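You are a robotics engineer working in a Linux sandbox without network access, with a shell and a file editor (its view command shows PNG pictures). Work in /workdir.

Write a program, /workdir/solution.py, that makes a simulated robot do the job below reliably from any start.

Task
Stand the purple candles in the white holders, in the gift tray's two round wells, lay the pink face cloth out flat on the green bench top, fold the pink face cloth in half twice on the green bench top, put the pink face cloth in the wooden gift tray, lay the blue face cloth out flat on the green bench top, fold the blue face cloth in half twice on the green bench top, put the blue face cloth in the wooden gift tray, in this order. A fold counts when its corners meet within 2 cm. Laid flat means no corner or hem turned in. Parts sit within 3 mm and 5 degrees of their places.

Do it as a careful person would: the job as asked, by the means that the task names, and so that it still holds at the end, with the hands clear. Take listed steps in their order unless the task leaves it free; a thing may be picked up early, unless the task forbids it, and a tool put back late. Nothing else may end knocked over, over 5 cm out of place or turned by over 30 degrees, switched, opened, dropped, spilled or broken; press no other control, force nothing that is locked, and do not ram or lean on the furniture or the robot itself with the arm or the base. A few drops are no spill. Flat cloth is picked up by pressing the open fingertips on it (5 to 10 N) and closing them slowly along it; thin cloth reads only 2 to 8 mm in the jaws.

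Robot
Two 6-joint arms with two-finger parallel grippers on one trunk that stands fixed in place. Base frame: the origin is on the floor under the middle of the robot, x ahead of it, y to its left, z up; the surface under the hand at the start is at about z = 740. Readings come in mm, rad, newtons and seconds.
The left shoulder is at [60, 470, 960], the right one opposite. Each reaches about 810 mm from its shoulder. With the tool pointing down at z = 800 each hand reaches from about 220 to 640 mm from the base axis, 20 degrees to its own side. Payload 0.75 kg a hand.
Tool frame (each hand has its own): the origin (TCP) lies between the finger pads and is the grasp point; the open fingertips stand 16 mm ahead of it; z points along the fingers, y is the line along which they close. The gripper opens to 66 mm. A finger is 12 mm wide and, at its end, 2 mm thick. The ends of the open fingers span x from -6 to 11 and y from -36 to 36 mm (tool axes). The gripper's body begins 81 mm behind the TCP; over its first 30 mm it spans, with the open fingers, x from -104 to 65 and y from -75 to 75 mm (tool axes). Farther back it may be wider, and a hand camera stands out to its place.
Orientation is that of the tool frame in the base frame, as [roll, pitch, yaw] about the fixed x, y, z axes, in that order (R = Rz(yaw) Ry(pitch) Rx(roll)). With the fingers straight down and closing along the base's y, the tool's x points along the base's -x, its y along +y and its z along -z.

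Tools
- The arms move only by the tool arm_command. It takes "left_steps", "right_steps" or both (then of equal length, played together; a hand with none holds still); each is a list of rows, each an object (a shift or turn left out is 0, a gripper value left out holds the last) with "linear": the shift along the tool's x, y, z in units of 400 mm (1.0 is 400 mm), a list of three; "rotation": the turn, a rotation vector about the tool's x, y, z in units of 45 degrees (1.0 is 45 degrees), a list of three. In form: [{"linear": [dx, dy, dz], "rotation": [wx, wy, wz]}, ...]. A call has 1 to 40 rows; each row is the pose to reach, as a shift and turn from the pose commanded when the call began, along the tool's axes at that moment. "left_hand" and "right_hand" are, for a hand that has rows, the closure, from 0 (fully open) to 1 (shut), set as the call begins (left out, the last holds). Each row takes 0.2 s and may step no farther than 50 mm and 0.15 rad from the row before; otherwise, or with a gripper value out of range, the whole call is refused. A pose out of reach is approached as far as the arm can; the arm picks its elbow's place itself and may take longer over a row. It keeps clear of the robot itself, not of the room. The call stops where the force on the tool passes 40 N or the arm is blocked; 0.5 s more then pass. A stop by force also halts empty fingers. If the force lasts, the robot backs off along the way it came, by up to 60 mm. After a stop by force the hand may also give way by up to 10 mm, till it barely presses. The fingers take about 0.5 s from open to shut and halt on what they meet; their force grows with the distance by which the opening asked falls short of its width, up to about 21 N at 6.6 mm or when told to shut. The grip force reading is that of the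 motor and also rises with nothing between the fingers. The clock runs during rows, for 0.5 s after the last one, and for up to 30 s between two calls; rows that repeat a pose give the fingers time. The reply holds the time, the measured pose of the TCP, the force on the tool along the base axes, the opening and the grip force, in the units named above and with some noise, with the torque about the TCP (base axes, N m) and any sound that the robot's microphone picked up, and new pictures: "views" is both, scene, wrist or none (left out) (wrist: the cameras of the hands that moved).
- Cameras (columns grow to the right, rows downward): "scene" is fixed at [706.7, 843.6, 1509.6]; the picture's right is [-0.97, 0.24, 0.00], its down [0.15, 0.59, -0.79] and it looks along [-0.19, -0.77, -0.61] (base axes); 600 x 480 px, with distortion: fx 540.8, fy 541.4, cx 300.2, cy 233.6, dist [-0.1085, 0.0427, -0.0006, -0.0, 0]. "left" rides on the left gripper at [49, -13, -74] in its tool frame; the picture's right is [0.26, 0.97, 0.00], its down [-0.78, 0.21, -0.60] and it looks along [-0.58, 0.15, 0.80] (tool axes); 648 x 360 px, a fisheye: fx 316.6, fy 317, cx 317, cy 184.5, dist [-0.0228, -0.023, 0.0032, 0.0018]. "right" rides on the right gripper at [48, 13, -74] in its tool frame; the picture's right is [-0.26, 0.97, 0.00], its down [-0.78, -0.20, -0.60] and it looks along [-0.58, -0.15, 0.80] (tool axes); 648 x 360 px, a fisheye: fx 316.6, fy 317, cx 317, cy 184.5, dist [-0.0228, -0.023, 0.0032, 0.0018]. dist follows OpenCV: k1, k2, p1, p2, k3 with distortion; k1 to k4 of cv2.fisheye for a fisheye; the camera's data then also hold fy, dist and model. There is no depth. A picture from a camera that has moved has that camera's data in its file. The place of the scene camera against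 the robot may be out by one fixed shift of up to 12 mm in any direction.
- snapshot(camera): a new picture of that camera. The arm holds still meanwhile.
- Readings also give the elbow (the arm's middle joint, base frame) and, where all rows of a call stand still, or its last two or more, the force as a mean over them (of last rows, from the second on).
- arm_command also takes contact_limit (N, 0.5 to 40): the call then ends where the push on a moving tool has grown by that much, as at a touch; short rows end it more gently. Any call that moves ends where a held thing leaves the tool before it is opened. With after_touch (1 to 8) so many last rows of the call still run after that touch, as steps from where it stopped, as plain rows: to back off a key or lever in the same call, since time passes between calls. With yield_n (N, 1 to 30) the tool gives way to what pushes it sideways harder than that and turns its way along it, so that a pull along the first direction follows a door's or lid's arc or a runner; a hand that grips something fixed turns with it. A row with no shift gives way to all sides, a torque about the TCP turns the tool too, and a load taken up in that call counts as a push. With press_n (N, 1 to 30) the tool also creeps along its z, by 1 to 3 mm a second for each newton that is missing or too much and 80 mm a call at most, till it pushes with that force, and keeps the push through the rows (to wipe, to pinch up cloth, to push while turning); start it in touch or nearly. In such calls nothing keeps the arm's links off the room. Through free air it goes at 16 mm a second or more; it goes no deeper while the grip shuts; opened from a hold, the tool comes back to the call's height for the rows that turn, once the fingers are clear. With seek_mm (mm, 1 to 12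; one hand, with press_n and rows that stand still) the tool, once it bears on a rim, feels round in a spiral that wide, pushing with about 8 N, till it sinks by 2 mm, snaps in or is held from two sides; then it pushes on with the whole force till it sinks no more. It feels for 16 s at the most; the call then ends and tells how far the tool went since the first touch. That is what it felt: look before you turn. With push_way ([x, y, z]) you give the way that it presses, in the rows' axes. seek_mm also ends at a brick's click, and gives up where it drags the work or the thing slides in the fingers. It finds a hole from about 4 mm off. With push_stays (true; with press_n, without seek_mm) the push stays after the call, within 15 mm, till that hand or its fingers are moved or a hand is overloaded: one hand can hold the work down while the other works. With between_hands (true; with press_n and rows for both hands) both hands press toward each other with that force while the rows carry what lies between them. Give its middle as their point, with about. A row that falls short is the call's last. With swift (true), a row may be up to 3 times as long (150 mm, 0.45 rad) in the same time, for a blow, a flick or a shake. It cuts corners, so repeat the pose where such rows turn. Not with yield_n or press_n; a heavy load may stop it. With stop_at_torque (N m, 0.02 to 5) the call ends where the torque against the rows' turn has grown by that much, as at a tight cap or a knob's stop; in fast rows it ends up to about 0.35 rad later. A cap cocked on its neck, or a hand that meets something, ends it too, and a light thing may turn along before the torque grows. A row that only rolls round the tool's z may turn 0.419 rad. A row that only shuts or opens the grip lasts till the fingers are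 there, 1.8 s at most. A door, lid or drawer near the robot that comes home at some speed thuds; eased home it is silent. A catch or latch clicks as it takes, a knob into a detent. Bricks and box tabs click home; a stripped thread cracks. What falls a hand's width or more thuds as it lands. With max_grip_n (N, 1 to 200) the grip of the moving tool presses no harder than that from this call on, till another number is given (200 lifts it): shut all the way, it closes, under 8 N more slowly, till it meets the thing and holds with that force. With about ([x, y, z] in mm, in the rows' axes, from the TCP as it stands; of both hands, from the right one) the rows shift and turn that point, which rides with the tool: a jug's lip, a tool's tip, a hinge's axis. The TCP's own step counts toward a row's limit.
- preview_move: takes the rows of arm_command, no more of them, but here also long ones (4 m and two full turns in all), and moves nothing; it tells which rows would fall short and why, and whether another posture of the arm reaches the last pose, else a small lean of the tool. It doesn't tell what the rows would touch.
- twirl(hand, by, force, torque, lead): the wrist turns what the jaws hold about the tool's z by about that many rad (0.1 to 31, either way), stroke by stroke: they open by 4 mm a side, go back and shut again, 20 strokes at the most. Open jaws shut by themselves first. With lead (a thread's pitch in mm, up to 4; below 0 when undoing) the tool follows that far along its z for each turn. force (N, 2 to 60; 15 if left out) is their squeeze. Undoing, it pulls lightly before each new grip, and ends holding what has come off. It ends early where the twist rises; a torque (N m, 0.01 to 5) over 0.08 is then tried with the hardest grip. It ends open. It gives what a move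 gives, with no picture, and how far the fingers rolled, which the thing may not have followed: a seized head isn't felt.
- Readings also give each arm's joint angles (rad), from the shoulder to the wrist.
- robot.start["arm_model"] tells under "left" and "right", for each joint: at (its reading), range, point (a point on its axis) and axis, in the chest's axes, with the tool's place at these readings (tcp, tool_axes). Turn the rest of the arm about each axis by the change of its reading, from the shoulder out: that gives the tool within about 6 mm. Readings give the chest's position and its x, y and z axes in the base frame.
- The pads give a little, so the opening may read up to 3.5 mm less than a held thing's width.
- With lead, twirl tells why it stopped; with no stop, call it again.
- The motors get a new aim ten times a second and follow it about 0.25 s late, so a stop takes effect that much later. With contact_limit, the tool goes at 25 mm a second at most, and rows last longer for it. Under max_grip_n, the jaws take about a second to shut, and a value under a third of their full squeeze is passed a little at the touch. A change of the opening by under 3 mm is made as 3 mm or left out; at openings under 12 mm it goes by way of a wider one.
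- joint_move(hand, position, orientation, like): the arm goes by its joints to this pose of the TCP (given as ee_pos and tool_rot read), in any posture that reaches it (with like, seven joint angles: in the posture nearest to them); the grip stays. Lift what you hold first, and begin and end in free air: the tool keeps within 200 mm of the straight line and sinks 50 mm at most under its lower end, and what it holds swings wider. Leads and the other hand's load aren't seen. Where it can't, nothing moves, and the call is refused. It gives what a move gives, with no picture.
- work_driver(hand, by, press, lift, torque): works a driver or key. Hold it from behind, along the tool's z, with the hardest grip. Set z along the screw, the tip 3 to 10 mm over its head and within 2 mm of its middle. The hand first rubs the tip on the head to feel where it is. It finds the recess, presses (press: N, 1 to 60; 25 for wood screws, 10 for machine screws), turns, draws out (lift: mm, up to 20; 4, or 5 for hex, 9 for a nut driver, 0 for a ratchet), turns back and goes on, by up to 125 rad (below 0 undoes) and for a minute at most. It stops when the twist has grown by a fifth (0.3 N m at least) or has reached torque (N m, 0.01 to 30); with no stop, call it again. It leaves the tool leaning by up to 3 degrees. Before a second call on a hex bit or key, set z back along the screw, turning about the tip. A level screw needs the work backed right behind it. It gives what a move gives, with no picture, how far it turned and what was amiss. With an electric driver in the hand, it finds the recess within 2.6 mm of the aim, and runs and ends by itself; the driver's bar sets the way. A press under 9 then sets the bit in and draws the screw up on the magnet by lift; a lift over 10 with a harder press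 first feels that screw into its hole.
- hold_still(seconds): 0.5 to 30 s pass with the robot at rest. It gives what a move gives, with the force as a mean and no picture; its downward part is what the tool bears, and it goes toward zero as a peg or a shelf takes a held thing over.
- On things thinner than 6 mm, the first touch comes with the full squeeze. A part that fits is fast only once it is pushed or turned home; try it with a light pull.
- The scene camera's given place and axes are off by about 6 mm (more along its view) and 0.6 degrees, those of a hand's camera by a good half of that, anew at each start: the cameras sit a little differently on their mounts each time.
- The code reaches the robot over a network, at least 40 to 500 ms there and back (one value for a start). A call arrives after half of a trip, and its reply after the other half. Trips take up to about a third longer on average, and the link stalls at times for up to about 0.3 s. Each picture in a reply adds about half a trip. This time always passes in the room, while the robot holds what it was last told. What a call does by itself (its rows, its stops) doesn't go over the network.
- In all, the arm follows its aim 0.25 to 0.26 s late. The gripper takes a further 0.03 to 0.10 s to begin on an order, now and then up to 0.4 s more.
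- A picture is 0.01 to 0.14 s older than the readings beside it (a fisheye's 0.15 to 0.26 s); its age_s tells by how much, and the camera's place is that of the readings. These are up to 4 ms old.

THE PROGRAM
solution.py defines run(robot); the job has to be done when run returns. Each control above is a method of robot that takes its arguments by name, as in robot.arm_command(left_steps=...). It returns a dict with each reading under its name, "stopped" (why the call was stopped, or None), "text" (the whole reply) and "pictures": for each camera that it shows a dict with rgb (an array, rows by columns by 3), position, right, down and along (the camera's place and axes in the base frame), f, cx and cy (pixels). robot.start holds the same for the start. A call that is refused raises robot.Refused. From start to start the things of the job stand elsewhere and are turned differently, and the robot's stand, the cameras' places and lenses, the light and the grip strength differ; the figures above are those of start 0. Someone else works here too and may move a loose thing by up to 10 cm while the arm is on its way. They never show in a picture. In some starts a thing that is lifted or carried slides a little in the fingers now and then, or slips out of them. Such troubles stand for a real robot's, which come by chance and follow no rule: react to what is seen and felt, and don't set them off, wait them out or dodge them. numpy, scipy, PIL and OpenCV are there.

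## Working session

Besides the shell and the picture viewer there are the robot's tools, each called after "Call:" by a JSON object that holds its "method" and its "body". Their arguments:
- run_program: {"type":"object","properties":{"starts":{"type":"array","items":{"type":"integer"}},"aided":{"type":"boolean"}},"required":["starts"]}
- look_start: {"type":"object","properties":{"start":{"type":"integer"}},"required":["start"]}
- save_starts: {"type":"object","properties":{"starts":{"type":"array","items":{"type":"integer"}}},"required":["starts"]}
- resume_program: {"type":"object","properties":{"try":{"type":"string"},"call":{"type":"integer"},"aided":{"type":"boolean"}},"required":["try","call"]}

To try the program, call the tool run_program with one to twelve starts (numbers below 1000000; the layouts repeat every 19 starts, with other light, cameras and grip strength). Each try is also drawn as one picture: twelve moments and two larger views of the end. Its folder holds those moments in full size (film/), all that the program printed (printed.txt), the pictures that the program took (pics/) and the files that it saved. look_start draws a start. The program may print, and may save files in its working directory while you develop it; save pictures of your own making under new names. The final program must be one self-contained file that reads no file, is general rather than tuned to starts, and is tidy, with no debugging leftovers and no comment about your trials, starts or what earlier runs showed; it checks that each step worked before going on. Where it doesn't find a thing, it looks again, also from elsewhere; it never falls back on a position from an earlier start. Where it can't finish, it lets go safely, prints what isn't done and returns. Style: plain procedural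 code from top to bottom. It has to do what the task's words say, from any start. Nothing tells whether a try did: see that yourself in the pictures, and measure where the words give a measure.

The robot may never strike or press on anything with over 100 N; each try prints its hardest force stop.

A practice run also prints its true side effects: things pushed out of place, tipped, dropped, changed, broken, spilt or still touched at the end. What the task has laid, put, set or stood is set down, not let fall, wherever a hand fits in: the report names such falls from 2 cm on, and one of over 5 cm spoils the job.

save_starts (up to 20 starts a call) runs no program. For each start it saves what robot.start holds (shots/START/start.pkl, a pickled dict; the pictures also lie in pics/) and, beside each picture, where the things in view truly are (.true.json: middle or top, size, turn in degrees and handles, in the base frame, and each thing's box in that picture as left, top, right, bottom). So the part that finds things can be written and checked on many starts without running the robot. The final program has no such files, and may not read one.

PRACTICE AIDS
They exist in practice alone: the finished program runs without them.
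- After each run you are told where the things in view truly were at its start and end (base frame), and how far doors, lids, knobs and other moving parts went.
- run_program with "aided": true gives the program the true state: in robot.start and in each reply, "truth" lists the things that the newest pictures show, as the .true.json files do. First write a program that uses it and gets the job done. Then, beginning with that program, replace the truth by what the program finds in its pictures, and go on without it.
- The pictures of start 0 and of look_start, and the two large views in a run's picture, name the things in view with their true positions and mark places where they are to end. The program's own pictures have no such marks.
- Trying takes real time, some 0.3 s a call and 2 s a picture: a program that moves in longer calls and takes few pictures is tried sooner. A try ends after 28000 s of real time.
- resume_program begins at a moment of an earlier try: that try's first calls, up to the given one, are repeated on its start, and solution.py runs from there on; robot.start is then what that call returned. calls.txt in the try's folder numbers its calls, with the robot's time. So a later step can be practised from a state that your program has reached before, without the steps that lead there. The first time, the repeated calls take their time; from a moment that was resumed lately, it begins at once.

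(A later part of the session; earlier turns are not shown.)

View /workdir/view/sheet0.png

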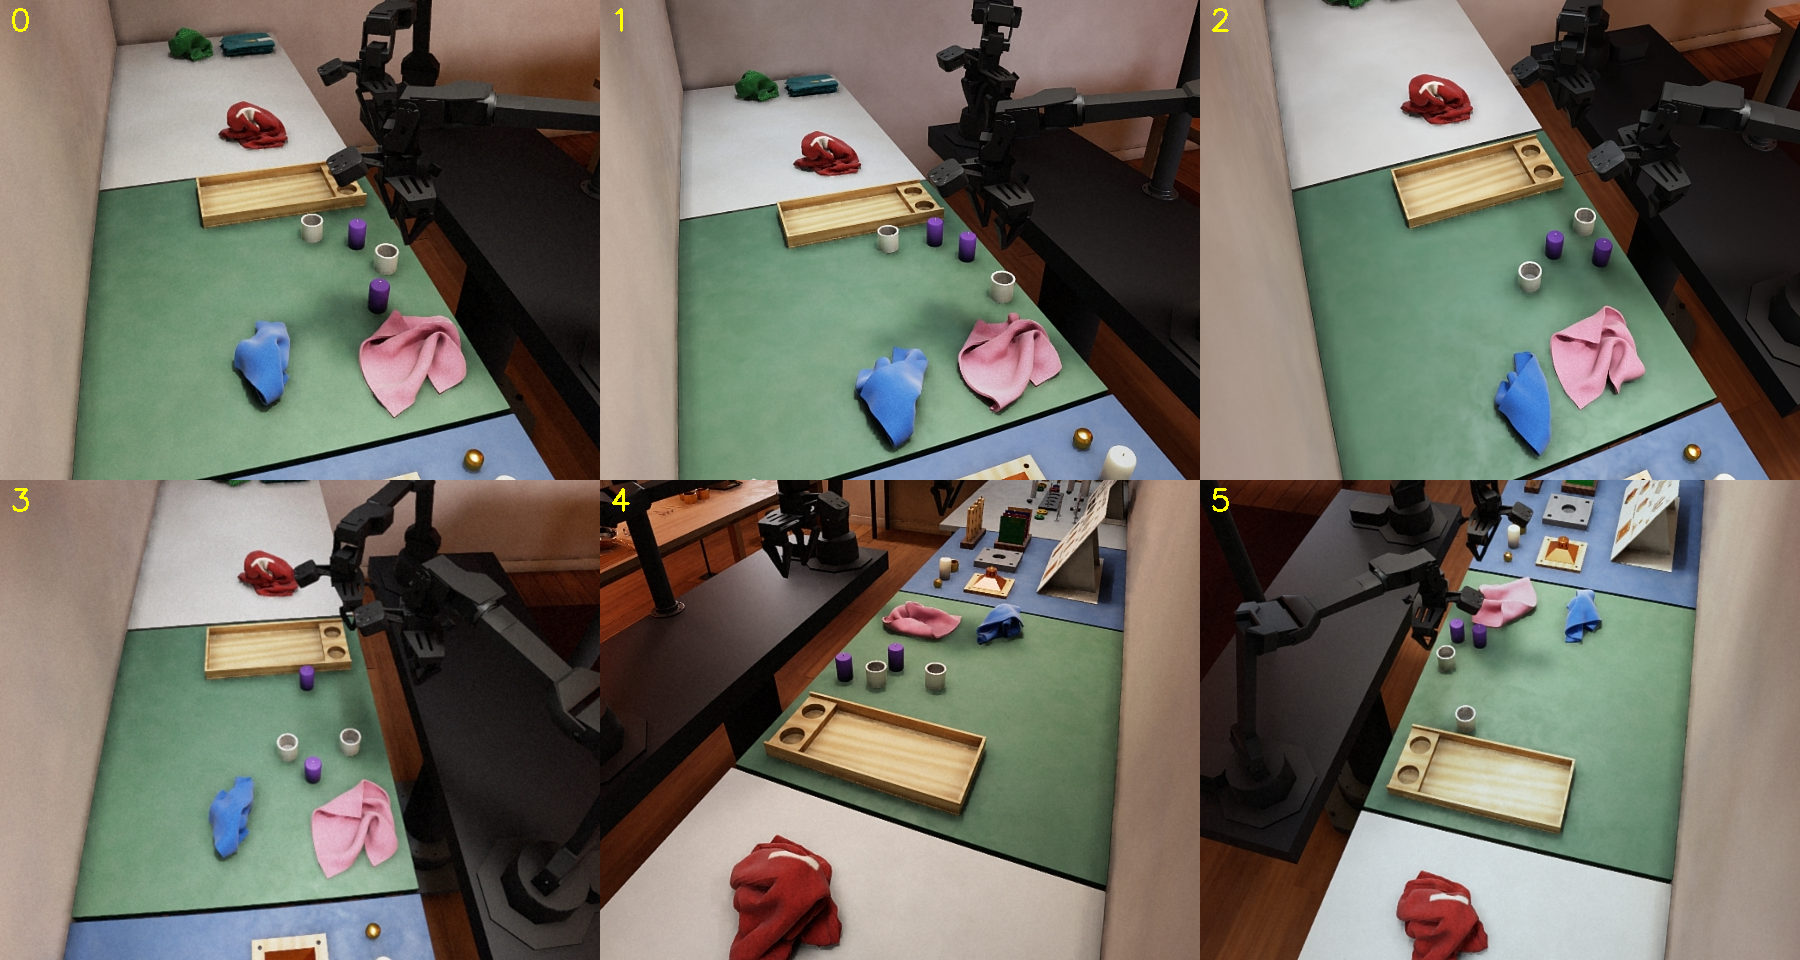

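View /workdir/view/sheet1.png

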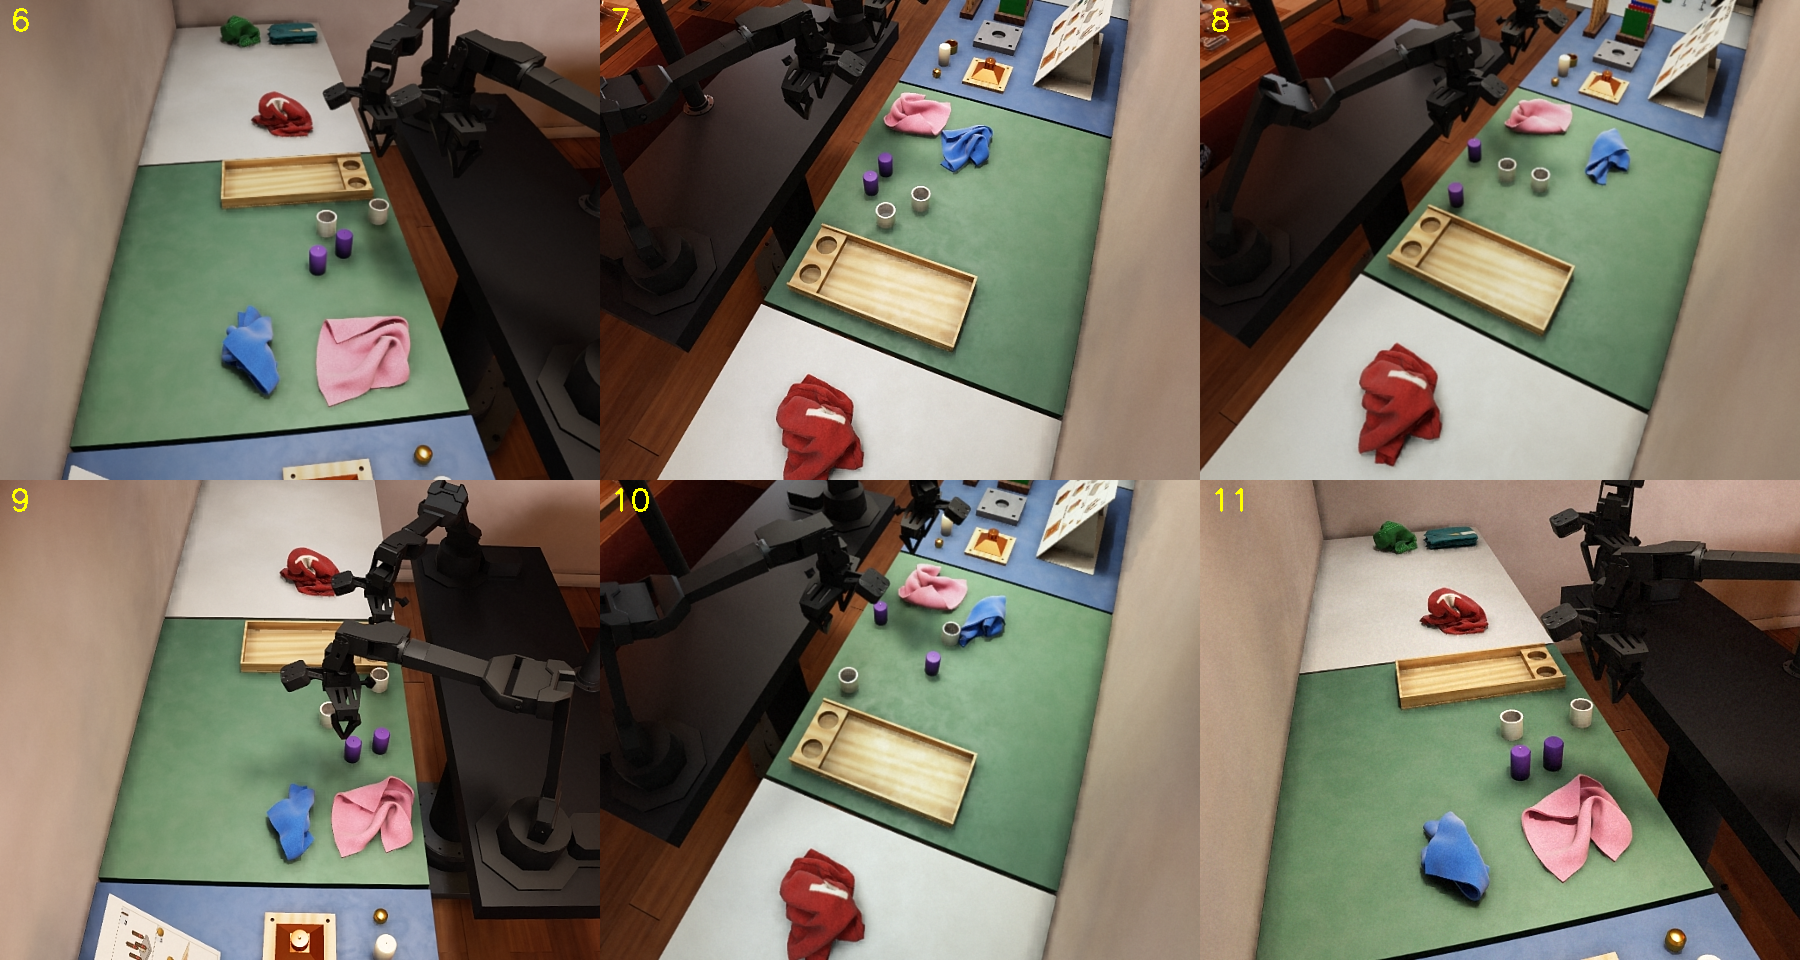

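View /workdir/view/sheet2.png

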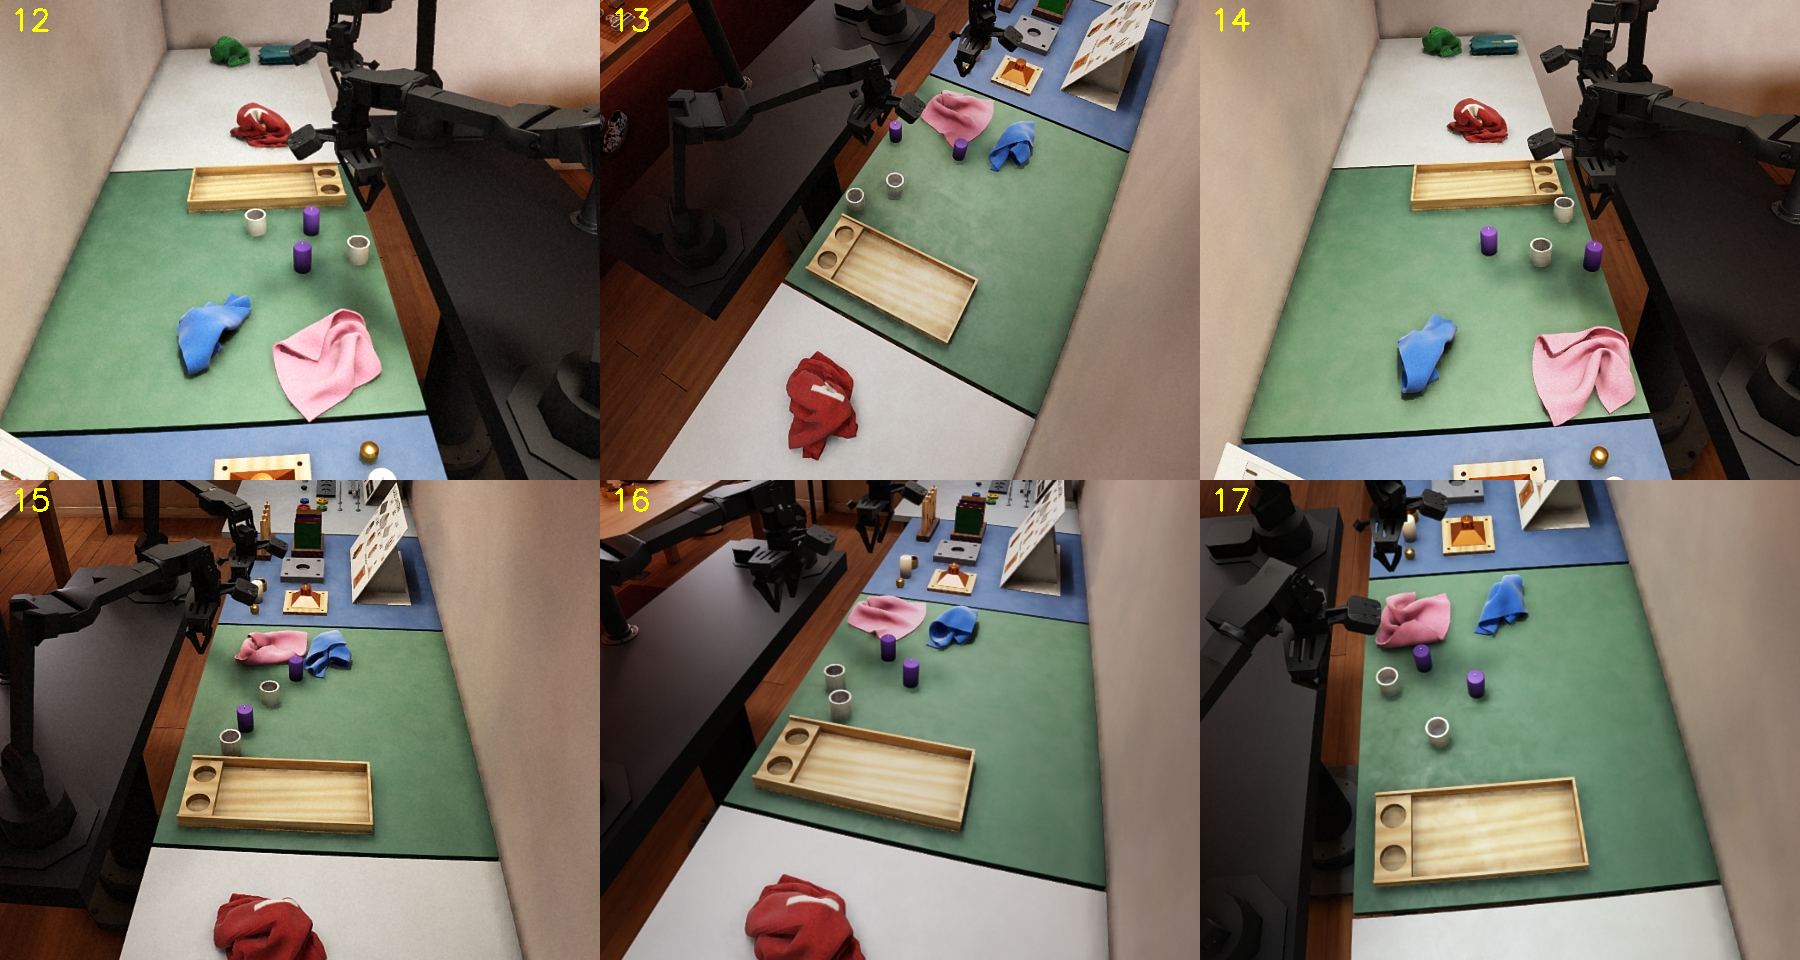

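```bash
cd /workdir; cat > solution.py <<'E'
import time, numpy as np
from scipy.spatial.transform import Rotation as Rot

def run(robot):
    def show(tag, r, t0):
        print('##', tag, 'real %.1f' % (time.time()-t0), 'stopped', r['stopped'])
        print(r['text'])
        print({k: v for k, v in r.items() if k not in ('text','pictures')}.keys())
    t0=time.time()
    r=robot.arm_command(left_steps=[{"linear":[0,0,0]}]*2,right_steps=[{"linear":[0,0,0]}]*2); show('still',r,t0)
    t0=time.time()
    rows=[{"linear":[0,k*20/400,-k*10/400]} for k in range(1,6)]
    r=robot.arm_command(left_steps=rows, views='both'); show('move',r,t0)
    t0=time.time()
    rows=[{"linear":[0,-k*20/400,k*10/400]} for k in range(1,6)]
    r=robot.arm_command(left_steps=rows); show('back',r,t0)
    t0=time.time()
    r=robot.hold_still(seconds=2); show('hold',r,t0)
    t0=time.time()
    r=robot.snapshot(camera='left'); show('snap',r,t0)
    t0=time.time()
    r=robot.preview_move(left_steps=[{"linear":[-1,0,0.5]}]); print(r)
    t0=time.time()
    r=robot.arm_command(left_steps=[{"linear":[0,0,0]}]*3,left_hand=1.0,right_steps=[{"linear":[0,0,0]}]*3,right_hand=1.0,views='wrist'); show('close',r,t0)
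    t0=time.time()
    r=robot.arm_command(left_steps=[{"linear":[0,0,0]}]*3,left_hand=0.5,right_steps=[{"linear":[0,0,0]}]*3,right_hand=0.5,views='wrist'); show('half',r,t0)
    t0=time.time()
    r=robot.joint_move(hand='left',position=[400,270,950],orientation=[3.14159,0,3.14159]); show('jm',r,t0)
    t0=time.time()
    rows=[{"linear":[0,0,k*10/400]} for k in range(1,25)]
    r=robot.arm_command(left_steps=rows,left_hand=0.0,contact_limit=6,views='both'); show('touch',r,t0)
    t0=time.time()
    r=robot.arm_command(left_steps=[{"linear":[0,0,0]}]*3); show('still',r,t0)
    t0=time.time()
    r=robot.arm_command(left_steps=[{"linear":[0,0,0]}]*5,press_n=6); show('press',r,t0)
    t0=time.time()
    r=robot.arm_command(left_steps=[{"linear":[0,0,0]}]*5,press_n=6,left_hand=1.0,views='both'); show('pinch',r,t0)
    t0=time.time()
    rows=[{"linear":[0,0,-k*25/400]} for k in range(1,13)]
    r=robot.arm_command(left_steps=rows,views='both'); show('lift',r,t0)
    print(r.get('truth'))
E
```

```text
(no output)
```

Call:
{"method": "run_program", "body": {"starts": [0], "aided": true}}

```text
start 0: the program ran to its end; ended at 30 s after 14 calls; force stops 0; side effects: spa cloth pink is still touched; picture: runs/002_start0/film.png
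truly, at the start (base frame, mm): white votive holder middle [331.0, 32.0, 764.0], turned -83.0 degrees; purple votive candle middle [387.0, 139.0, 774.0], turned 161.0 degrees; white votive holder middle [456.0, -109.0, 764.0], turned 68.0 degrees; purple votive candle middle [367.0, -56.0, 774.0], turned 115.0 degrees; pink face cloth middle [356.0, 273.0, 757.0], its own corners [[355.0, 360.0, 743.0], [314.0, 243.0, 743.0], [354.0, 227.0, 757.0], [446.0, 385.0, 743.0]], 44% lying open; green bench top top [599.0, -5.0, 740.0], turned -90.0 degrees; wooden gift tray top [526.0, -290.0, 745.0], turned -90.0 degrees; blue face cloth middle [626.0, 234.0, 768.0], its own corners [[625.0, 303.0, 743.0], [617.0, 196.0, 744.0], [596.0, 134.0, 743.0], [679.0, 230.0, 754.0]], 20% lying open; wooden gift tray middle [494.0, -290.0, 757.0], turned -90.0 degrees; lantern knob middle [359.0, 490.0, 754.0], turned 90.0 degrees; cream pillar candle middle [359.0, 565.0, 778.0], turned -90.0 degrees; lantern roof middle [519.0, 555.0, 776.0], turned -90.0 degrees
truly, at the end (base frame, mm): white votive holder middle [331.0, 32.0, 764.0], turned -83.0 degrees; purple votive candle middle [387.0, 139.0, 774.0], turned 161.0 degrees; white votive holder middle [456.0, -109.0, 764.0], turned 68.0 degrees; purple votive candle middle [367.0, -56.0, 774.0], turned 115.0 degrees; pink face cloth middle [374.0, 269.0, 975.0], its own corners [[386.0, 305.0, 868.0], [318.0, 247.0, 883.0], [387.0, 220.0, 1008.0], [424.0, 305.0, 915.0]], 19% lying open; green bench top top [599.0, -5.0, 740.0], turned -90.0 degrees; wooden gift tray top [526.0, -290.0, 745.0], turned -90.0 degrees; blue face cloth middle [626.0, 234.0, 768.0], its own corners [[625.0, 303.0, 743.0], [617.0, 196.0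, 744.0], [596.0, 134.0, 743.0], [679.0, 230.0, 754.0]], 20% lying open; wooden gift tray middle [494.0, -290.0, 757.0], turned -90.0 degrees; lantern knob middle [359.0, 490.0, 754.0], turned 90.0 degrees; cream pillar candle middle [359.0, 565.0, 778.0], turned -90.0 degrees; lantern roof middle [519.0, 555.0, 776.0], turned -90.0 degrees
chest position: [-0.2, 0.1, 960.1]
chest axes: [[1.0, 0.0, 0.0], [0.0, 1.0, 0.0], [0.0, 0.0, 1.0]]
dict_keys(['stopped', 'clock', 'left_ee_pos', 'left_tool_rot', 'left_wrist_force', 'left_torque', 'left_width', 'left_grip_force', 'left_joint angles', 'left_elbow', 'right_ee_pos', 'right_tool_rot', 'right_wrist_force', 'right_torque', 'right_width', 'right_grip_force', 'right_joint angles', 'right_elbow', "left joints allow a turn about the tool's z of", 'chest position', 'chest axes', 'truth'])
[{'name': 'white votive holder', 'centre': [331.0, 32.0, 764.0], 'size': [49.0, 49.0, 48.0], 'yaw': -83.0, 'tilt': 0, 'foot_top_z': [740.0, 788.0]}, {'name': 'purple votive candle', 'centre': [387.0, 139.0, 774.0], 'size': [39.0, 39.0, 69.0], 'yaw': 161.0, 'tilt': 0, 'foot_top_z': [740.0, 809.0]}, {'name': 'white votive holder', 'centre': [456.0, -109.0, 764.0], 'size': [49.0, 49.0, 48.0], 'yaw': 68.0, 'tilt': 0, 'foot_top_z': [740.0, 788.0]}, {'name': 'purple votive candle', 'centre': [367.0, -56.0, 774.0], 'size': [39.0, 39.0, 69.0], 'yaw': 115.0, 'tilt': 0, 'foot_top_z': [740.0, 809.0]}, {'name': 'pink face cloth', 'centre': [375.0, 269.0, 974.0], 'corners': [[313.0, 288.0, 905.0], [366.0, 193.0, 970.0], [463.0, 257.0, 1025.0], [371.0, 329.0, 964.0]], 'top_z': 1053.0, 'own_corners': [[391.0, 305.0, 869.0], [328.0, 246.0, 881.0], [386.0, 221.0, 1007.0], [424.0, 304.0, 914.0]], 'lies_open': 0.18}, {'name': 'green bench top', 'top': [599.0, -5.0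, 740.0], 'size': [820.0, 680.0], 'yaw': -90.0}, {'name': 'wooden gift tray', 'top': [526.0, -290.0, 745.0], 'size': [166.0, 322.0], 'yaw': -90.0}, {'name': 'blue face cloth', 'centre': [626.0, 234.0, 768.0], 'corners': [[578.0, 158.0, 760.0], [626.0, 137.0, 753.0], [654.0, 306.0, 785.0], [620.0, 311.0, 764.0]], 'top_z': 806.0, 'own_corners': [[625.0, 303.0, 743.0], [617.0, 196.0, 744.0], [596.0, 134.0, 743.0], [679.0, 230.0, 754.0]], 'lies_open': 0.2}, {'name': 'wooden gift tray', 'centre': [494.0, -290.0, 757.0], 'size': [180.0, 400.0, 34.0], 'yaw': -90.0, 'tilt': 0, 'foot_top_z': [740.0, 774.0]}, {'name': 'lantern knob', 'centre': [359.0, 490.0, 754.0], 'size': [28.0, 28.0, 28.0], 'yaw': 90.0, 'tilt': 0, 'foot_top_z': [740.0, 768.0]}, {'name': 'cream pillar candle', 'centre': [359.0, 565.0, 778.0], 'size': [38.0, 38.0, 77.0], 'yaw': -90.0, 'tilt': 0, 'foot_top_z': [740.0, 817.0]}, {'name': 'lantern roof', 'centre': [519.0, 555.0, 776.0], 'size': [140.0, 140.0, 73.0], 'yaw': -90.0, 'tilt': 0, 'foot_top_z': [740.0, 813.0]}]
```

```bash
cd /workdir; ls -R runs | head -60; cat runs/002_start0/calls.txt; grep -v -E "^(chest|right_|dict_keys)" runs/002_start0/printed.txt | cut -c1-400
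```

```text
runs:
002_start0

runs/002_start0:
calls.txt
film
film.png
pics
printed.txt
solution.py

runs/002_start0/film:
00_0s.png
01_3s.png
02_3s.png
03_9s.png
04_9s.png
05_21s.png
06_21s.png
07_27s.png
08_27s.png
09_30s.png
10_30s.png
11_30s.png

runs/002_start0/pics:
000_left.json
000_left.png
000_right.json
000_right.png
000_scene.json
000_scene.png
002_left.json
002_left.png
002_scene.json
002_scene.png
005_left.json
005_left.png
007_left.json
007_left.png
007_right.json
007_right.png
009_left.json
009_left.png
009_right.json
009_right.png
011_left.json
011_left.png
011_scene.json
011_scene.png
014_left.json
014_left.png
014_scene.json
014_scene.png
015_left.json
015_left.png
015_scene.json
015_scene.png
1 1.0 s arm_command
2 2.6 s arm_command
3 4.4 s arm_command
4 7.0 s hold_still
5 7.1 s snapshot
6 7.3 s preview_move
7 8.9 s arm_command
8 10.9 s arm_command
9 12.1 s joint_move
10 20.6 s arm_command
11 22.0 s arm_command
12 23.6 s arm_command
13 26.6 s arm_command
14 29.8 s arm_command
## still real 0.9 stopped None
clock: 1.0
left_ee_pos: [405.1, 219.5, 1004.2]
left_tool_rot: [3.134, -0.012, 3.14]
left_wrist_force: [-1.2, -0.3, -1.4]
left_mean force: [-0.75, 0.54, -1.12]
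left_torque: [-0.06, -0.15, -0.03]
left_width: 66.0
left_grip_force: 0.0
left_joint angles: [0.627, 0.246, 0.0, 1.433, 0.002, 1.477, 0.623]
left_elbow: [166.0, 393.0, 1236.0]
left joints allow a turn about the tool's z of: [3.665, -2.443]
right joints allow a turn about the tool's z of: [2.094, -3.84]
## move real 3.6 stopped None
clock: 2.6
left_ee_pos: [408.9, 317.2, 1051.6]
left_tool_rot: [3.136, -0.017, 3.142]
left_wrist_force: [11.3, -3.5, 1.8]
left_torque: [-0.07, -0.34, 0.02]
left_width: 66.0
left_grip_force: 0.0
left_joint angles: [0.412, 0.086, 0.0, 1.494, 0.002, 1.581, 0.41]
left_elbow: [138.0, 436.0, 1254.1]
left joints allow a turn about the tool's z of: [3.316, -2.618]
## back real 1.3 stopped None
clock: 4.4
left_ee_pos: [403.2, 221.8, 1005.6]
left_tool_rot: [3.133, -0.016, 3.138]
left_wrist_force: [-7.8, 6.3, -1.5]
left_torque: [0.24, 0.26, -0.04]
left_width: 66.0
left_grip_force: 0.0
left_joint angles: [0.625, 0.239, 0.0, 1.44, 0.003, 1.482, 0.62]
left_elbow: [164.2, 395.0, 1236.9]
left joints allow a turn about the tool's z of: [3.665, -2.443]
## hold real 1.7 stopped None
clock: 7.0
left_ee_pos: [403.9, 221.1, 1005.6]
left_tool_rot: [3.134, -0.014, 3.138]
left_wrist_force: [-4.0, 3.7, -0.7]
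left_mean force: [-5.8, 4.29, -0.72]
left_torque: [0.19, 0.22, -0.03]
left_width: 66.0
left_grip_force: 0.1
left_joint angles: [0.625, 0.241, 0.0, 1.436, 0.003, 1.48, 0.621]
left_elbow: [165.0, 394.0, 1237.0]
## snap real 1.5 stopped None
taken
{'stopped': None, 'text': 'left hand would fall short: row 1 (row 1: the arm is stretched; short by 244.0 mm and 0.0 rad; no clear posture reaches the last pose from here)', 'left hand would fall short': 'row 1 (row 1: the arm is stretched; short by 244.0 mm and 0.0 rad; no clear posture reaches the last pose from here)', 'truth': [{'name': 'white votive holder', 'centre': [331.0, 32.0, 764.0], 's
## close real 3.3 stopped None
clock: 8.9
left_ee_pos: [404.1, 220.9, 1005.7]
left_tool_rot: [3.135, -0.012, 3.138]
left_wrist_force: [-8.0, 6.9, -2.1]
left_mean force: [-7.5, 5.55, -1.8]
left_torque: [0.06, 0.07, -0.01]
left_width: 0.0
left_grip_force: 16.4
left_joint angles: [0.625, 0.241, 0.0, 1.436, 0.003, 1.48, 0.621]
left_elbow: [165.0, 394.0, 1237.0]
left joints allow a turn about the tool's z of: [3.665, -2.443]
right joints allow a turn about the tool's z of: [2.094, -3.84]
## half real 3.5 stopped None
clock: 10.9
left_ee_pos: [404.3, 220.7, 1005.9]
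left_tool_rot: [3.137, -0.012, 3.138]
left_wrist_force: [-7.0, 5.6, -0.8]
left_mean force: [-7.6, 5.74, -1.93]
left_torque: [0.11, 0.06, -0.05]
left_width: 33.0
left_grip_force: 0.0
left_joint angles: [0.625, 0.241, 0.0, 1.435, 0.003, 1.48, 0.621]
left_elbow: [165.0, 394.0, 1237.0]
left joints allow a turn about the tool's z of: [3.665, -2.443]
right joints allow a turn about the tool's z of: [2.094, -3.84]
## jm real 1.1 stopped None
clock: 12.1
left_ee_pos: [398.7, 270.0, 939.0]
left_tool_rot: [3.126, -0.032, 3.14]
left_wrist_force: [10.9, -6.4, 0.4]
left_torque: [0.14, 0.31, 0.05]
left_width: 33.0
left_grip_force: 0.0
left_joint angles: [0.532, 0.202, 0.0, 1.719, 0.003, 1.257, 0.529]
left_elbow: [162.0, 409.9, 1241.9]
## touch real 11.2 stopped stopped in row 20 (left hand): the force on the tool changed by as much as was asked; the commanded pose now lies on the row's line, as far along as the tool got
clock: 20.6
left_ee_pos: [398.0, 270.6, 761.2]
left_tool_rot: [3.135, -0.012, -3.14]
left_wrist_force: [0.5, -1.5, -0.7]
left_torque: [-0.34, -0.32, 0.02]
left_width: 66.0
left_grip_force: 0.0
left_joint angles: [0.532, 0.524, 0.0, 1.916, 0.002, 0.717, 0.531]
left_elbow: [234.0, 367.8, 1190.0]
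left joints allow a turn about the tool's z of: [3.491, -2.443]
stopped in row 20 (left hand): the force on the tool changed by as much as was asked; the commanded pose now lies on the row's line, as far along as the tool got
## still real 3.1 stopped None
clock: 22.0
left_ee_pos: [398.0, 270.6, 761.4]
left_tool_rot: [3.135, -0.012, -3.14]
left_wrist_force: [7.4, -4.9, -2.5]
left_mean force: [5.15, -2.94, -1.64]
left_torque: [-0.15, -0.08, 0.07]
left_width: 66.0
left_grip_force: 0.1
left_joint angles: [0.532, 0.522, 0.0, 1.916, 0.002, 0.717, 0.532]
left_elbow: [234.0, 367.8, 1190.0]
left joints allow a turn about the tool's z of: [3.491, -2.443]
## press real 3.9 stopped None
clock: 23.6
left_ee_pos: [399.5, 269.9, 760.5]
left_tool_rot: [-3.142, -0.002, 3.138]
left_wrist_force: [-1.9, 0.9, 13.4]
left_mean force: [1.89, -1.33, 7.84]
left_torque: [-0.03, 0.42, -0.03]
left_width: 65.7
left_grip_force: 0.1
left_joint angles: [0.532, 0.524, 0.0, 1.918, 0.002, 0.702, 0.527]
left_elbow: [234.0, 367.8, 1190.0]
left joints allow a turn about the tool's z of: [3.491, -2.443]
## pinch real 11.1 stopped None
clock: 26.6
left_ee_pos: [399.8, 267.1, 760.3]
left_tool_rot: [-3.136, 0.002, 3.137]
left_wrist_force: [1.8, -2.4, 10.5]
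left_mean force: [1.29, -2.41, 10.45]
left_torque: [0.15, 0.29, -0.07]
left_width: 7.8
left_grip_force: 16.7
left_joint angles: [0.536, 0.524, 0.0, 1.918, 0.005, 0.695, 0.525]
left_elbow: [233.0, 366.9, 1190.1]
left joints allow a turn about the tool's z of: [3.491, -2.443]
## lift real 11.3 stopped None
clock: 29.8
left_ee_pos: [399.8, 269.8, 1044.0]
left_tool_rot: [3.129, -0.031, 3.14]
left_wrist_force: [1.3, -1.1, -5.5]
left_torque: [-0.23, -0.24, -0.03]
left_width: 7.5
left_grip_force: 16.2
left_joint angles: [0.531, 0.141, 0.0, 1.447, 0.005, 1.588, 0.527]
left_elbow: [147.1, 418.9, 1249.1]
left joints allow a turn about the tool's z of: [3.491, -2.443]
[{'name': 'white votive holder', 'centre': [331.0, 32.0, 764.0], 'size': [49.0, 49.0, 48.0], 'yaw': -83.0, 'tilt': 0, 'foot_top_z': [740.0, 788.0]}, {'name': 'purple votive candle', 'centre': [387.0, 139.0, 774.0], 'size': [39.0, 39.0, 69.0], 'yaw': 161.0, 'tilt': 0, 'foot_top_z': [740.0, 809.0]}, {'name': 'white votive holder', 'centre': [456.0, -109.0, 764.0], 'size': [49.0, 49.0, 48.0], 'yaw': 
```

View /workdir/runs/002_start0/film.png

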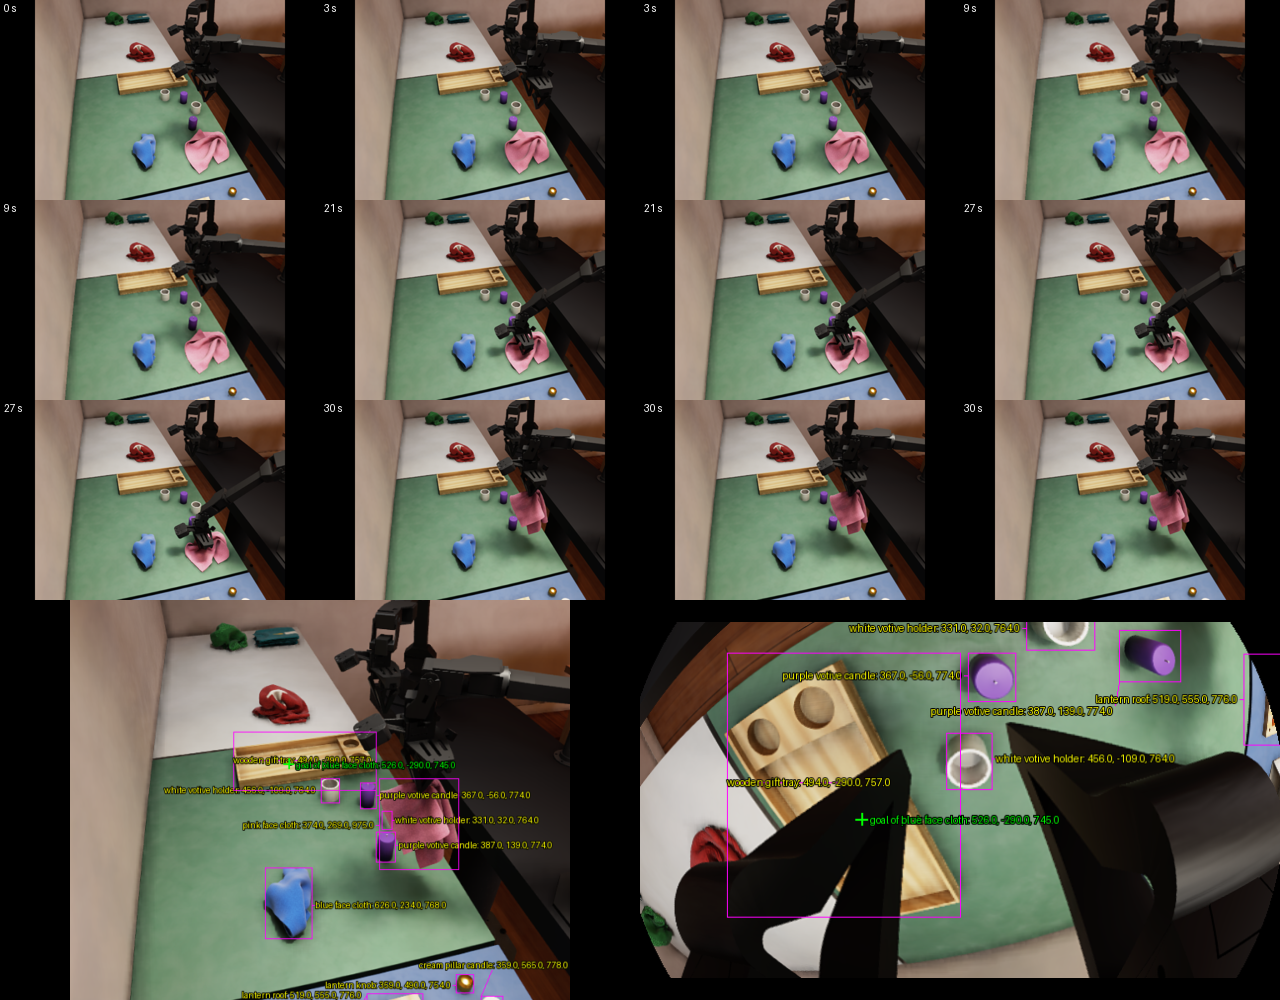

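```bash
cd /workdir; cat > sheet.py <<'E'
import sys, cv2, numpy as np
def sheet(files, out, cols=3, w=648):
    ims=[]
    for f in files:
        im=cv2.imread(f)
        im=cv2.resize(im,(w,int(im.shape[0]*w/im.shape[1])),interpolation=cv2.INTER_CUBIC if w>im.shape[1] else cv2.INTER_AREA)
        cv2.putText(im,f.split('/')[-1][:-4],(5,18),0,0.55,(0,255,255),1,cv2.LINE_AA)
        ims.append(im)
    rows=[]
    for k in range(0,len(ims),cols):
        r=ims[k:k+cols]; h=max(i.shape[0] for i in r)
        r=[np.vstack([i,np.zeros((h-i.shape[0],w,3),np.uint8)]) for i in r]
        while len(r)<cols: r.append(np.zeros((h,w,3),np.uint8))
        rows.append(np.hstack(r))
    cv2.imwrite(out,np.vstack(rows))
if __name__=='__main__':
    sheet(sys.argv[4:],sys.argv[1],int(sys.argv[2]),int(sys.argv[3]))
E
P=runs/002_start0/pics; python3 sheet.py view/a.png 3 648 $P/002_left.png $P/007_left.png $P/007_right.png $P/011_left.png $P/014_left.png $P/015_left.png $P/011_scene.png $P/014_scene.png $P/015_scene.png; cat $P/011_left.json
```

```text
{"position": [349.7, 259.1, 836.0], "right": [-0.2568, 0.9664, 0.0086], "down": [0.7818, 0.2025, 0.5897], "along": [0.5682, 0.1582, -0.8076], "f": 316.6, "cx": 317.0, "cy": 184.5, "fy": 317.0, "dist": [-0.0228, -0.023, 0.0032, 0.0018], "model": "fisheye", "age_s": 0.208}
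```

View /workdir/view/a.png

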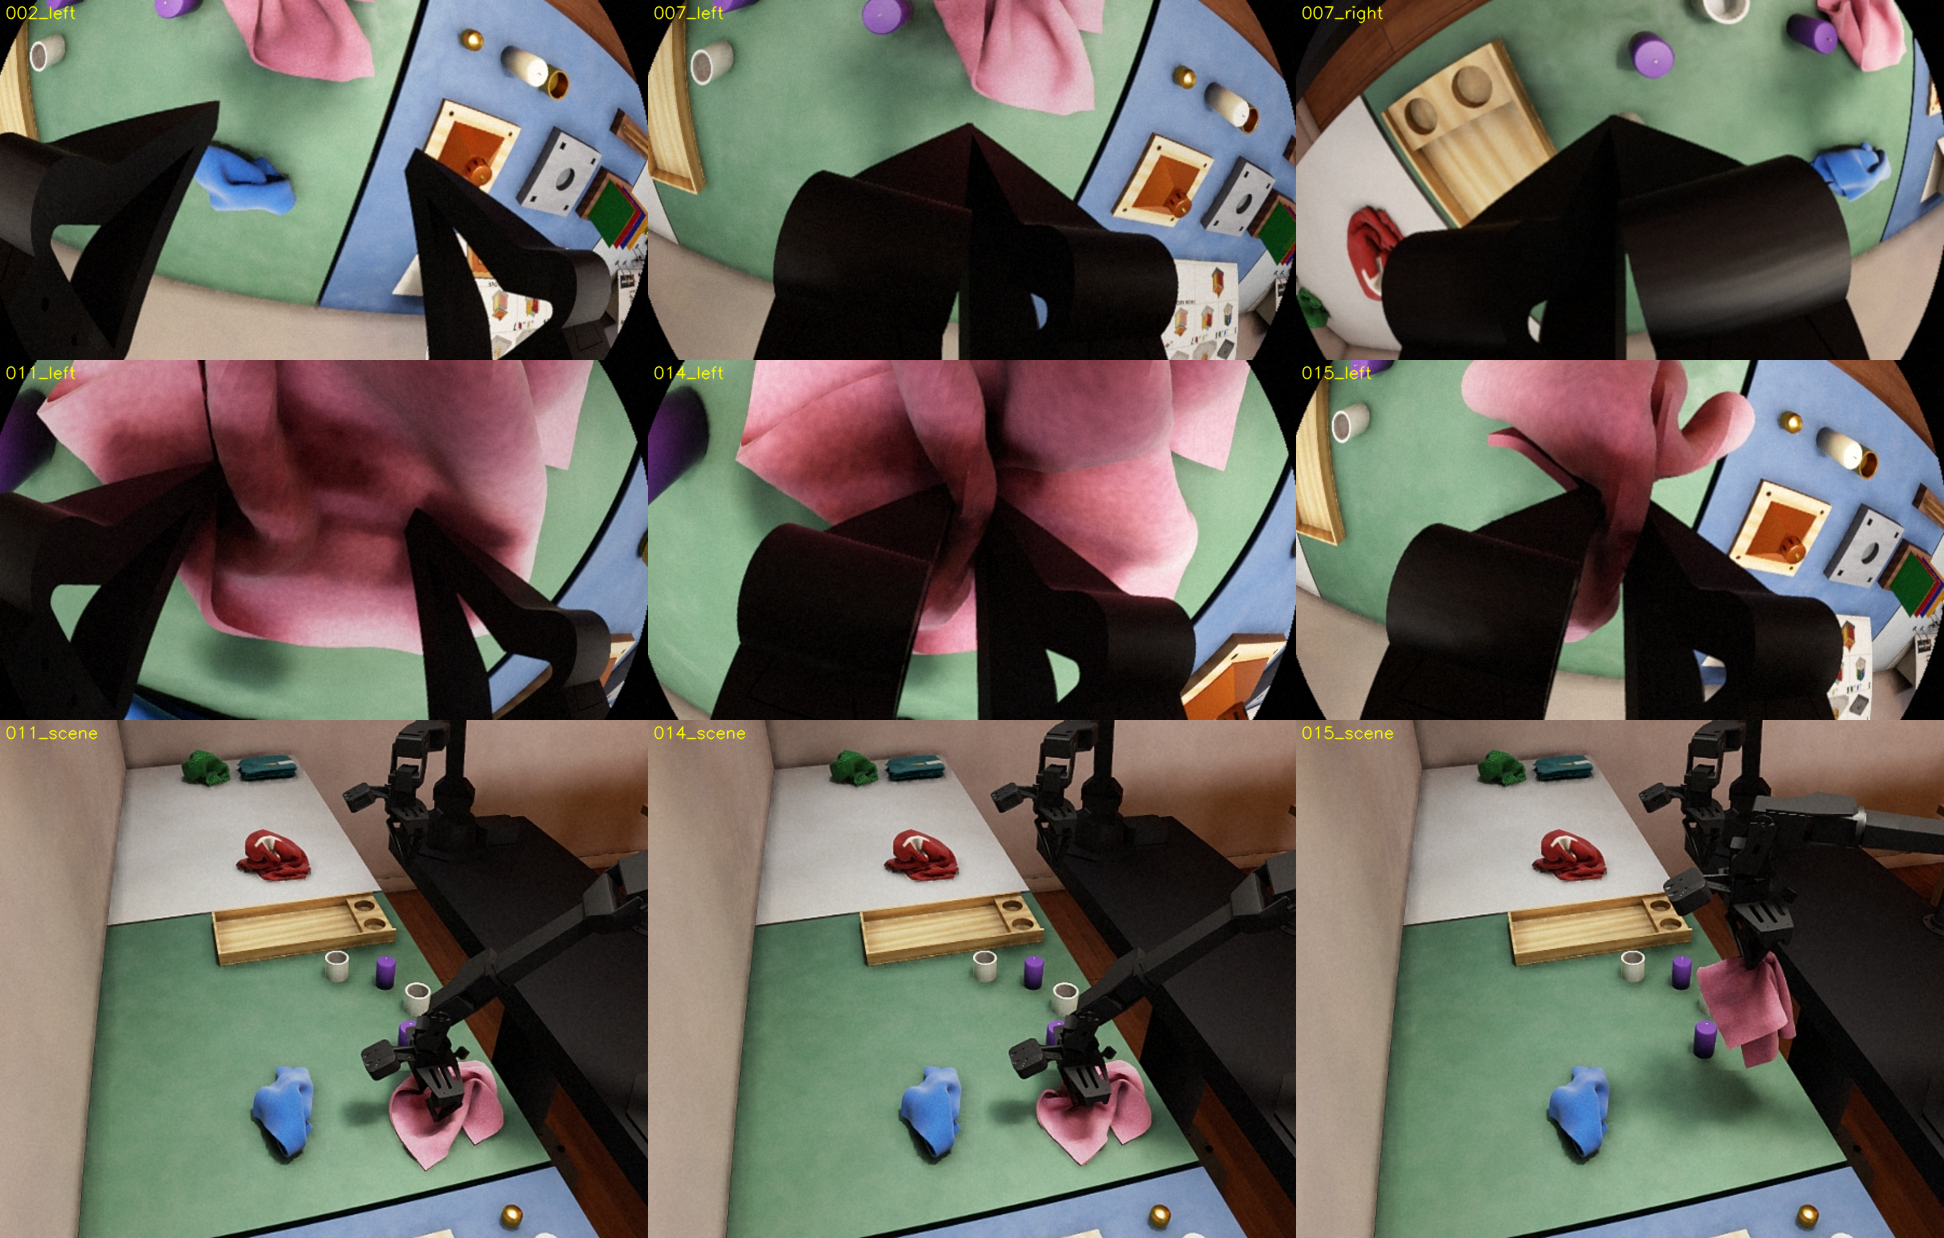

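```bash
cd /workdir; pip list 2>/dev/null | head -40; which gcc g++ clang cc; mkdir -p dev; cat > dev/lib0.py <<'E'
import time, json
import numpy as np
import cv2
from scipy.spatial.transform import Rotation as Rot

TABLE = 740.0
SHOULDER = {'left': np.array([60., 470, 960]), 'right': np.array([60., -470, 960])}
S = {}
LOG = []

def tool_R(yaw, lean=0.0, toward=None):
    R = Rot.from_euler('z', yaw).as_matrix() @ np.diag([-1., 1, -1])
    t = yaw if toward is None else toward
    return Rot.from_rotvec(lean * np.array([np.sin(t), -np.cos(t), 0])).as_matrix() @ R

def azimuth(hand, p):
    d = np.asarray(p)[:2] - SHOULDER[hand][:2]
    return np.arctan2(d[1], d[0])

def note(r, tag=''):
    for h in ('left', 'right'):
        if h + '_ee_pos' in r:
            S[h]['p'] = np.array(r[h + '_ee_pos'])
            S[h]['R'] = Rot.from_euler('xyz', r[h + '_tool_rot']).as_matrix()
            S[h]['w'] = r[h + '_width']
            S[h]['f'] = np.array(r[h + '_wrist_force'])
    if r.get('truth'):
        S['truth'] = r['truth']
    e = {k: v for k, v in r.items() if k not in ('pictures', 'text', 'arm_model')}
    e['tag'] = tag
    e['real'] = time.time() - S['t0']
    e['pics'] = {c: {k: (v.tolist() if hasattr(v, 'tolist') else v) for k, v in p.items() if k != 'rgb'} for c, p in (r.get('pictures') or {}).items()}
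    e['cmd'] = {h: [S[h]['cp'].tolist(), S[h]['cR'].tolist()] for h in ('left', 'right') if 'cp' in S[h]}
    n = len(LOG)
    for c, p in (r.get('pictures') or {}).items():
        cv2.imwrite('n%03d_%s.png' % (n, c), p['rgb'][:, :, ::-1])
    LOG.append(e)
    with open('log.jsonl', 'a') as f:
        f.write(json.dumps(e) + '\n')
    if r.get('stopped'):
        print('   [%d] stopped:' % n, r['stopped'])
    return r

def begin(robot):
    S.clear(); LOG.clear()
    S.update(robot=robot, left={}, right={}, t0=time.time())
    note(robot.start, 'start')
    for h in ('left', 'right'):
        if 'p' not in S[h]:
            note(robot.hold_still(seconds=0.5))
    for h in ('left', 'right'):
        S[h]['cp'] = S[h]['p'] + [0, 0, 8]
        S[h]['cR'] = S[h]['R']

def jmove(hand, p, R, tag=''):
    r = S['robot'].joint_move(hand=hand, position=[float(v) for v in p], orientation=Rot.from_matrix(R).as_euler('xyz').tolist())
    S[hand]['cp'], S[hand]['cR'] = np.array(p, float), R
    return note(r, tag)

def move(ways, step=45.0, grip=None, views=None, wait=0, tag='', turn=0.14, **kw):
    """ways: hand -> list of (p, R); all lists equally long."""
    n_way = len(next(iter(ways.values())))
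    poses = {h: [] for h in ways}
    last = {h: (S[h]['cp'], S[h]['cR']) for h in ways}
    for i in range(n_way):
        n = 1
        st = step[i] if isinstance(step, (list, tuple)) else step
        nxt = {}
        for h in ways:
            p, R = ways[h][i]
            nxt[h] = (last[h][0] if p is None else np.array(p, float), last[h][1] if R is None else R)
            ang = Rot.from_matrix(last[h][1].T @ nxt[h][1]).magnitude()
            n = max(n, int(np.ceil(np.linalg.norm(nxt[h][0] - last[h][0]) / st - 1e-6)), int(np.ceil(ang / turn)))
        for h in ways:
            w = Rot.from_matrix(last[h][1].T @ nxt[h][1]).as_rotvec()
            for k in range(1, n + 1):
                poses[h].append((last[h][0] + (nxt[h][0] - last[h][0]) * k / n, last[h][1] @ Rot.from_rotvec(w * k / n).as_matrix()))
        last = nxt
    for h in ways:
        poses[h] += [poses[h][-1]] * wait
    total = len(poses[h])
    for a in range(0, total, 40):
        args = dict(kw)
        for h in ways:
            p0, R0 = S[h]['cp'], S[h]['cR']
            args[h + '_steps'] = [{'linear': (R0.T @ (p - p0) / 400).tolist(), 'rotation': (Rot.from_matrix(R0.T @ R).as_rotvec() / (np.pi / 4)).tolist()} for p, R in poses[h][a:a + 40]]
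            if grip is not None:
                g = grip.get(h) if isinstance(grip, dict) else grip
                if g is not None:
                    args[h + '_hand'] = float(np.clip(1 - g / 66.0, 0, 1))
        if views and a + 40 >= total:
            args['views'] = views
        r = S['robot'].arm_command(**args)
        for h in ways:
            S[h]['cp'], S[h]['cR'] = poses[h][min(a + 40, total) - 1]
        note(r, tag)
        if r.get('stopped') or 'press_n' in kw:
            for h in ways:
                S[h]['cp'] = np.array([S[h]['cp'][0], S[h]['cp'][1], S[h]['p'][2]])
            if r.get('stopped'):
                break
    return r

def go(hand, p, R=None, **kw):
    return move({hand: [(p, R)]}, **kw)

def settle(hand, p, tol=1.5, tries=3, **kw):
    for _ in range(tries):
        e = np.array(p) - S[hand]['p']
        if np.linalg.norm(e) < tol:
            break
        go(hand, S[hand]['cp'] + e, **kw)

def snap(cam, tag=''):
    return note(S['robot'].snapshot(camera=cam), tag)

def things(name):
    return [t for t in S['truth'] if name in t['name']]
E
cat > dev/e1.py <<'E'

def run(robot):
    begin(robot)
    jmove('left', [330, 330, 1050], tool_R(0))
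    snap('scene')
    tray = [t for t in things('gift tray') if 'centre' in t][0]['centre']
    holders = [t['centre'] for t in things('votive holder')]
    candles = [t['centre'] for t in things('votive candle')]
    h = 'right'
    for k, (dx, dy, z, yaw) in enumerate([(-200, 0, 1000, 0), (-200, 0, 900, 0), (-165, 40, 860, 0), (-165, 40, 815, 0), (-165, -40, 815, 0), (-165, 40, 815, 0.7), (-165, 40, 860, 0.7), (-165, 40, 860, 1.57), (-100, 0, 950, 3.0)]):
        p = [tray[0] + dx, tray[1] + dy, z]
        if k == 0:
            jmove(h, p, tool_R(yaw))
        go(h, p, tool_R(yaw), wait=2, views='wrist', tag='tray')
        print(p, S[h]['p'])
    near = lambda c: np.linalg.norm(np.array(c[:2]) - SHOULDER[h][:2])
    for c in (min(candles, key=near), min(holders, key=near)):
        R = tool_R(azimuth(h, c))
        go(h, [S[h]['cp'][0], S[h]['cp'][1], 900])
        for z in (900, 850):
            go(h, [c[0], c[1], z], R, wait=2, views='wrist', tag='obj')
            print(c, S[h]['p'])
    settle(h, [c[0], c[1], 815], wait=1)
    snap(h)
    settle(h, [c[0], c[1], 785], wait=1, step=15)
    snap(h)
    go(h, None, grip=0, wait=3, views='wrist')
    print('width', S[h]['w'], S[h]['p'], things('votive holder'))
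    go(h, S[h]['cp'] + [0, 0, 80], wait=1, views='both')
    print('width', S[h]['w'], S[h]['p'], things('votive holder'))
    for z in (880, 840):
        go(h, [tray[0] - 165, tray[1] + 40, z], tool_R(0), wait=2, views='both')
        print('width', S[h]['w'], S[h]['p'], things('votive holder'))
E
cat dev/lib0.py dev/e1.py > solution.py
```

```text
which: no gcc in (/usr/local/sbin:/usr/local/bin:/usr/sbin:/usr/bin:/sbin:/bin)
which: no g++ in (/usr/local/sbin:/usr/local/bin:/usr/sbin:/usr/bin:/sbin:/bin)
which: no clang in (/usr/local/sbin:/usr/local/bin:/usr/sbin:/usr/bin:/sbin:/bin)
which: no cc in (/usr/local/sbin:/usr/local/bin:/usr/sbin:/usr/bin:/sbin:/bin)
```

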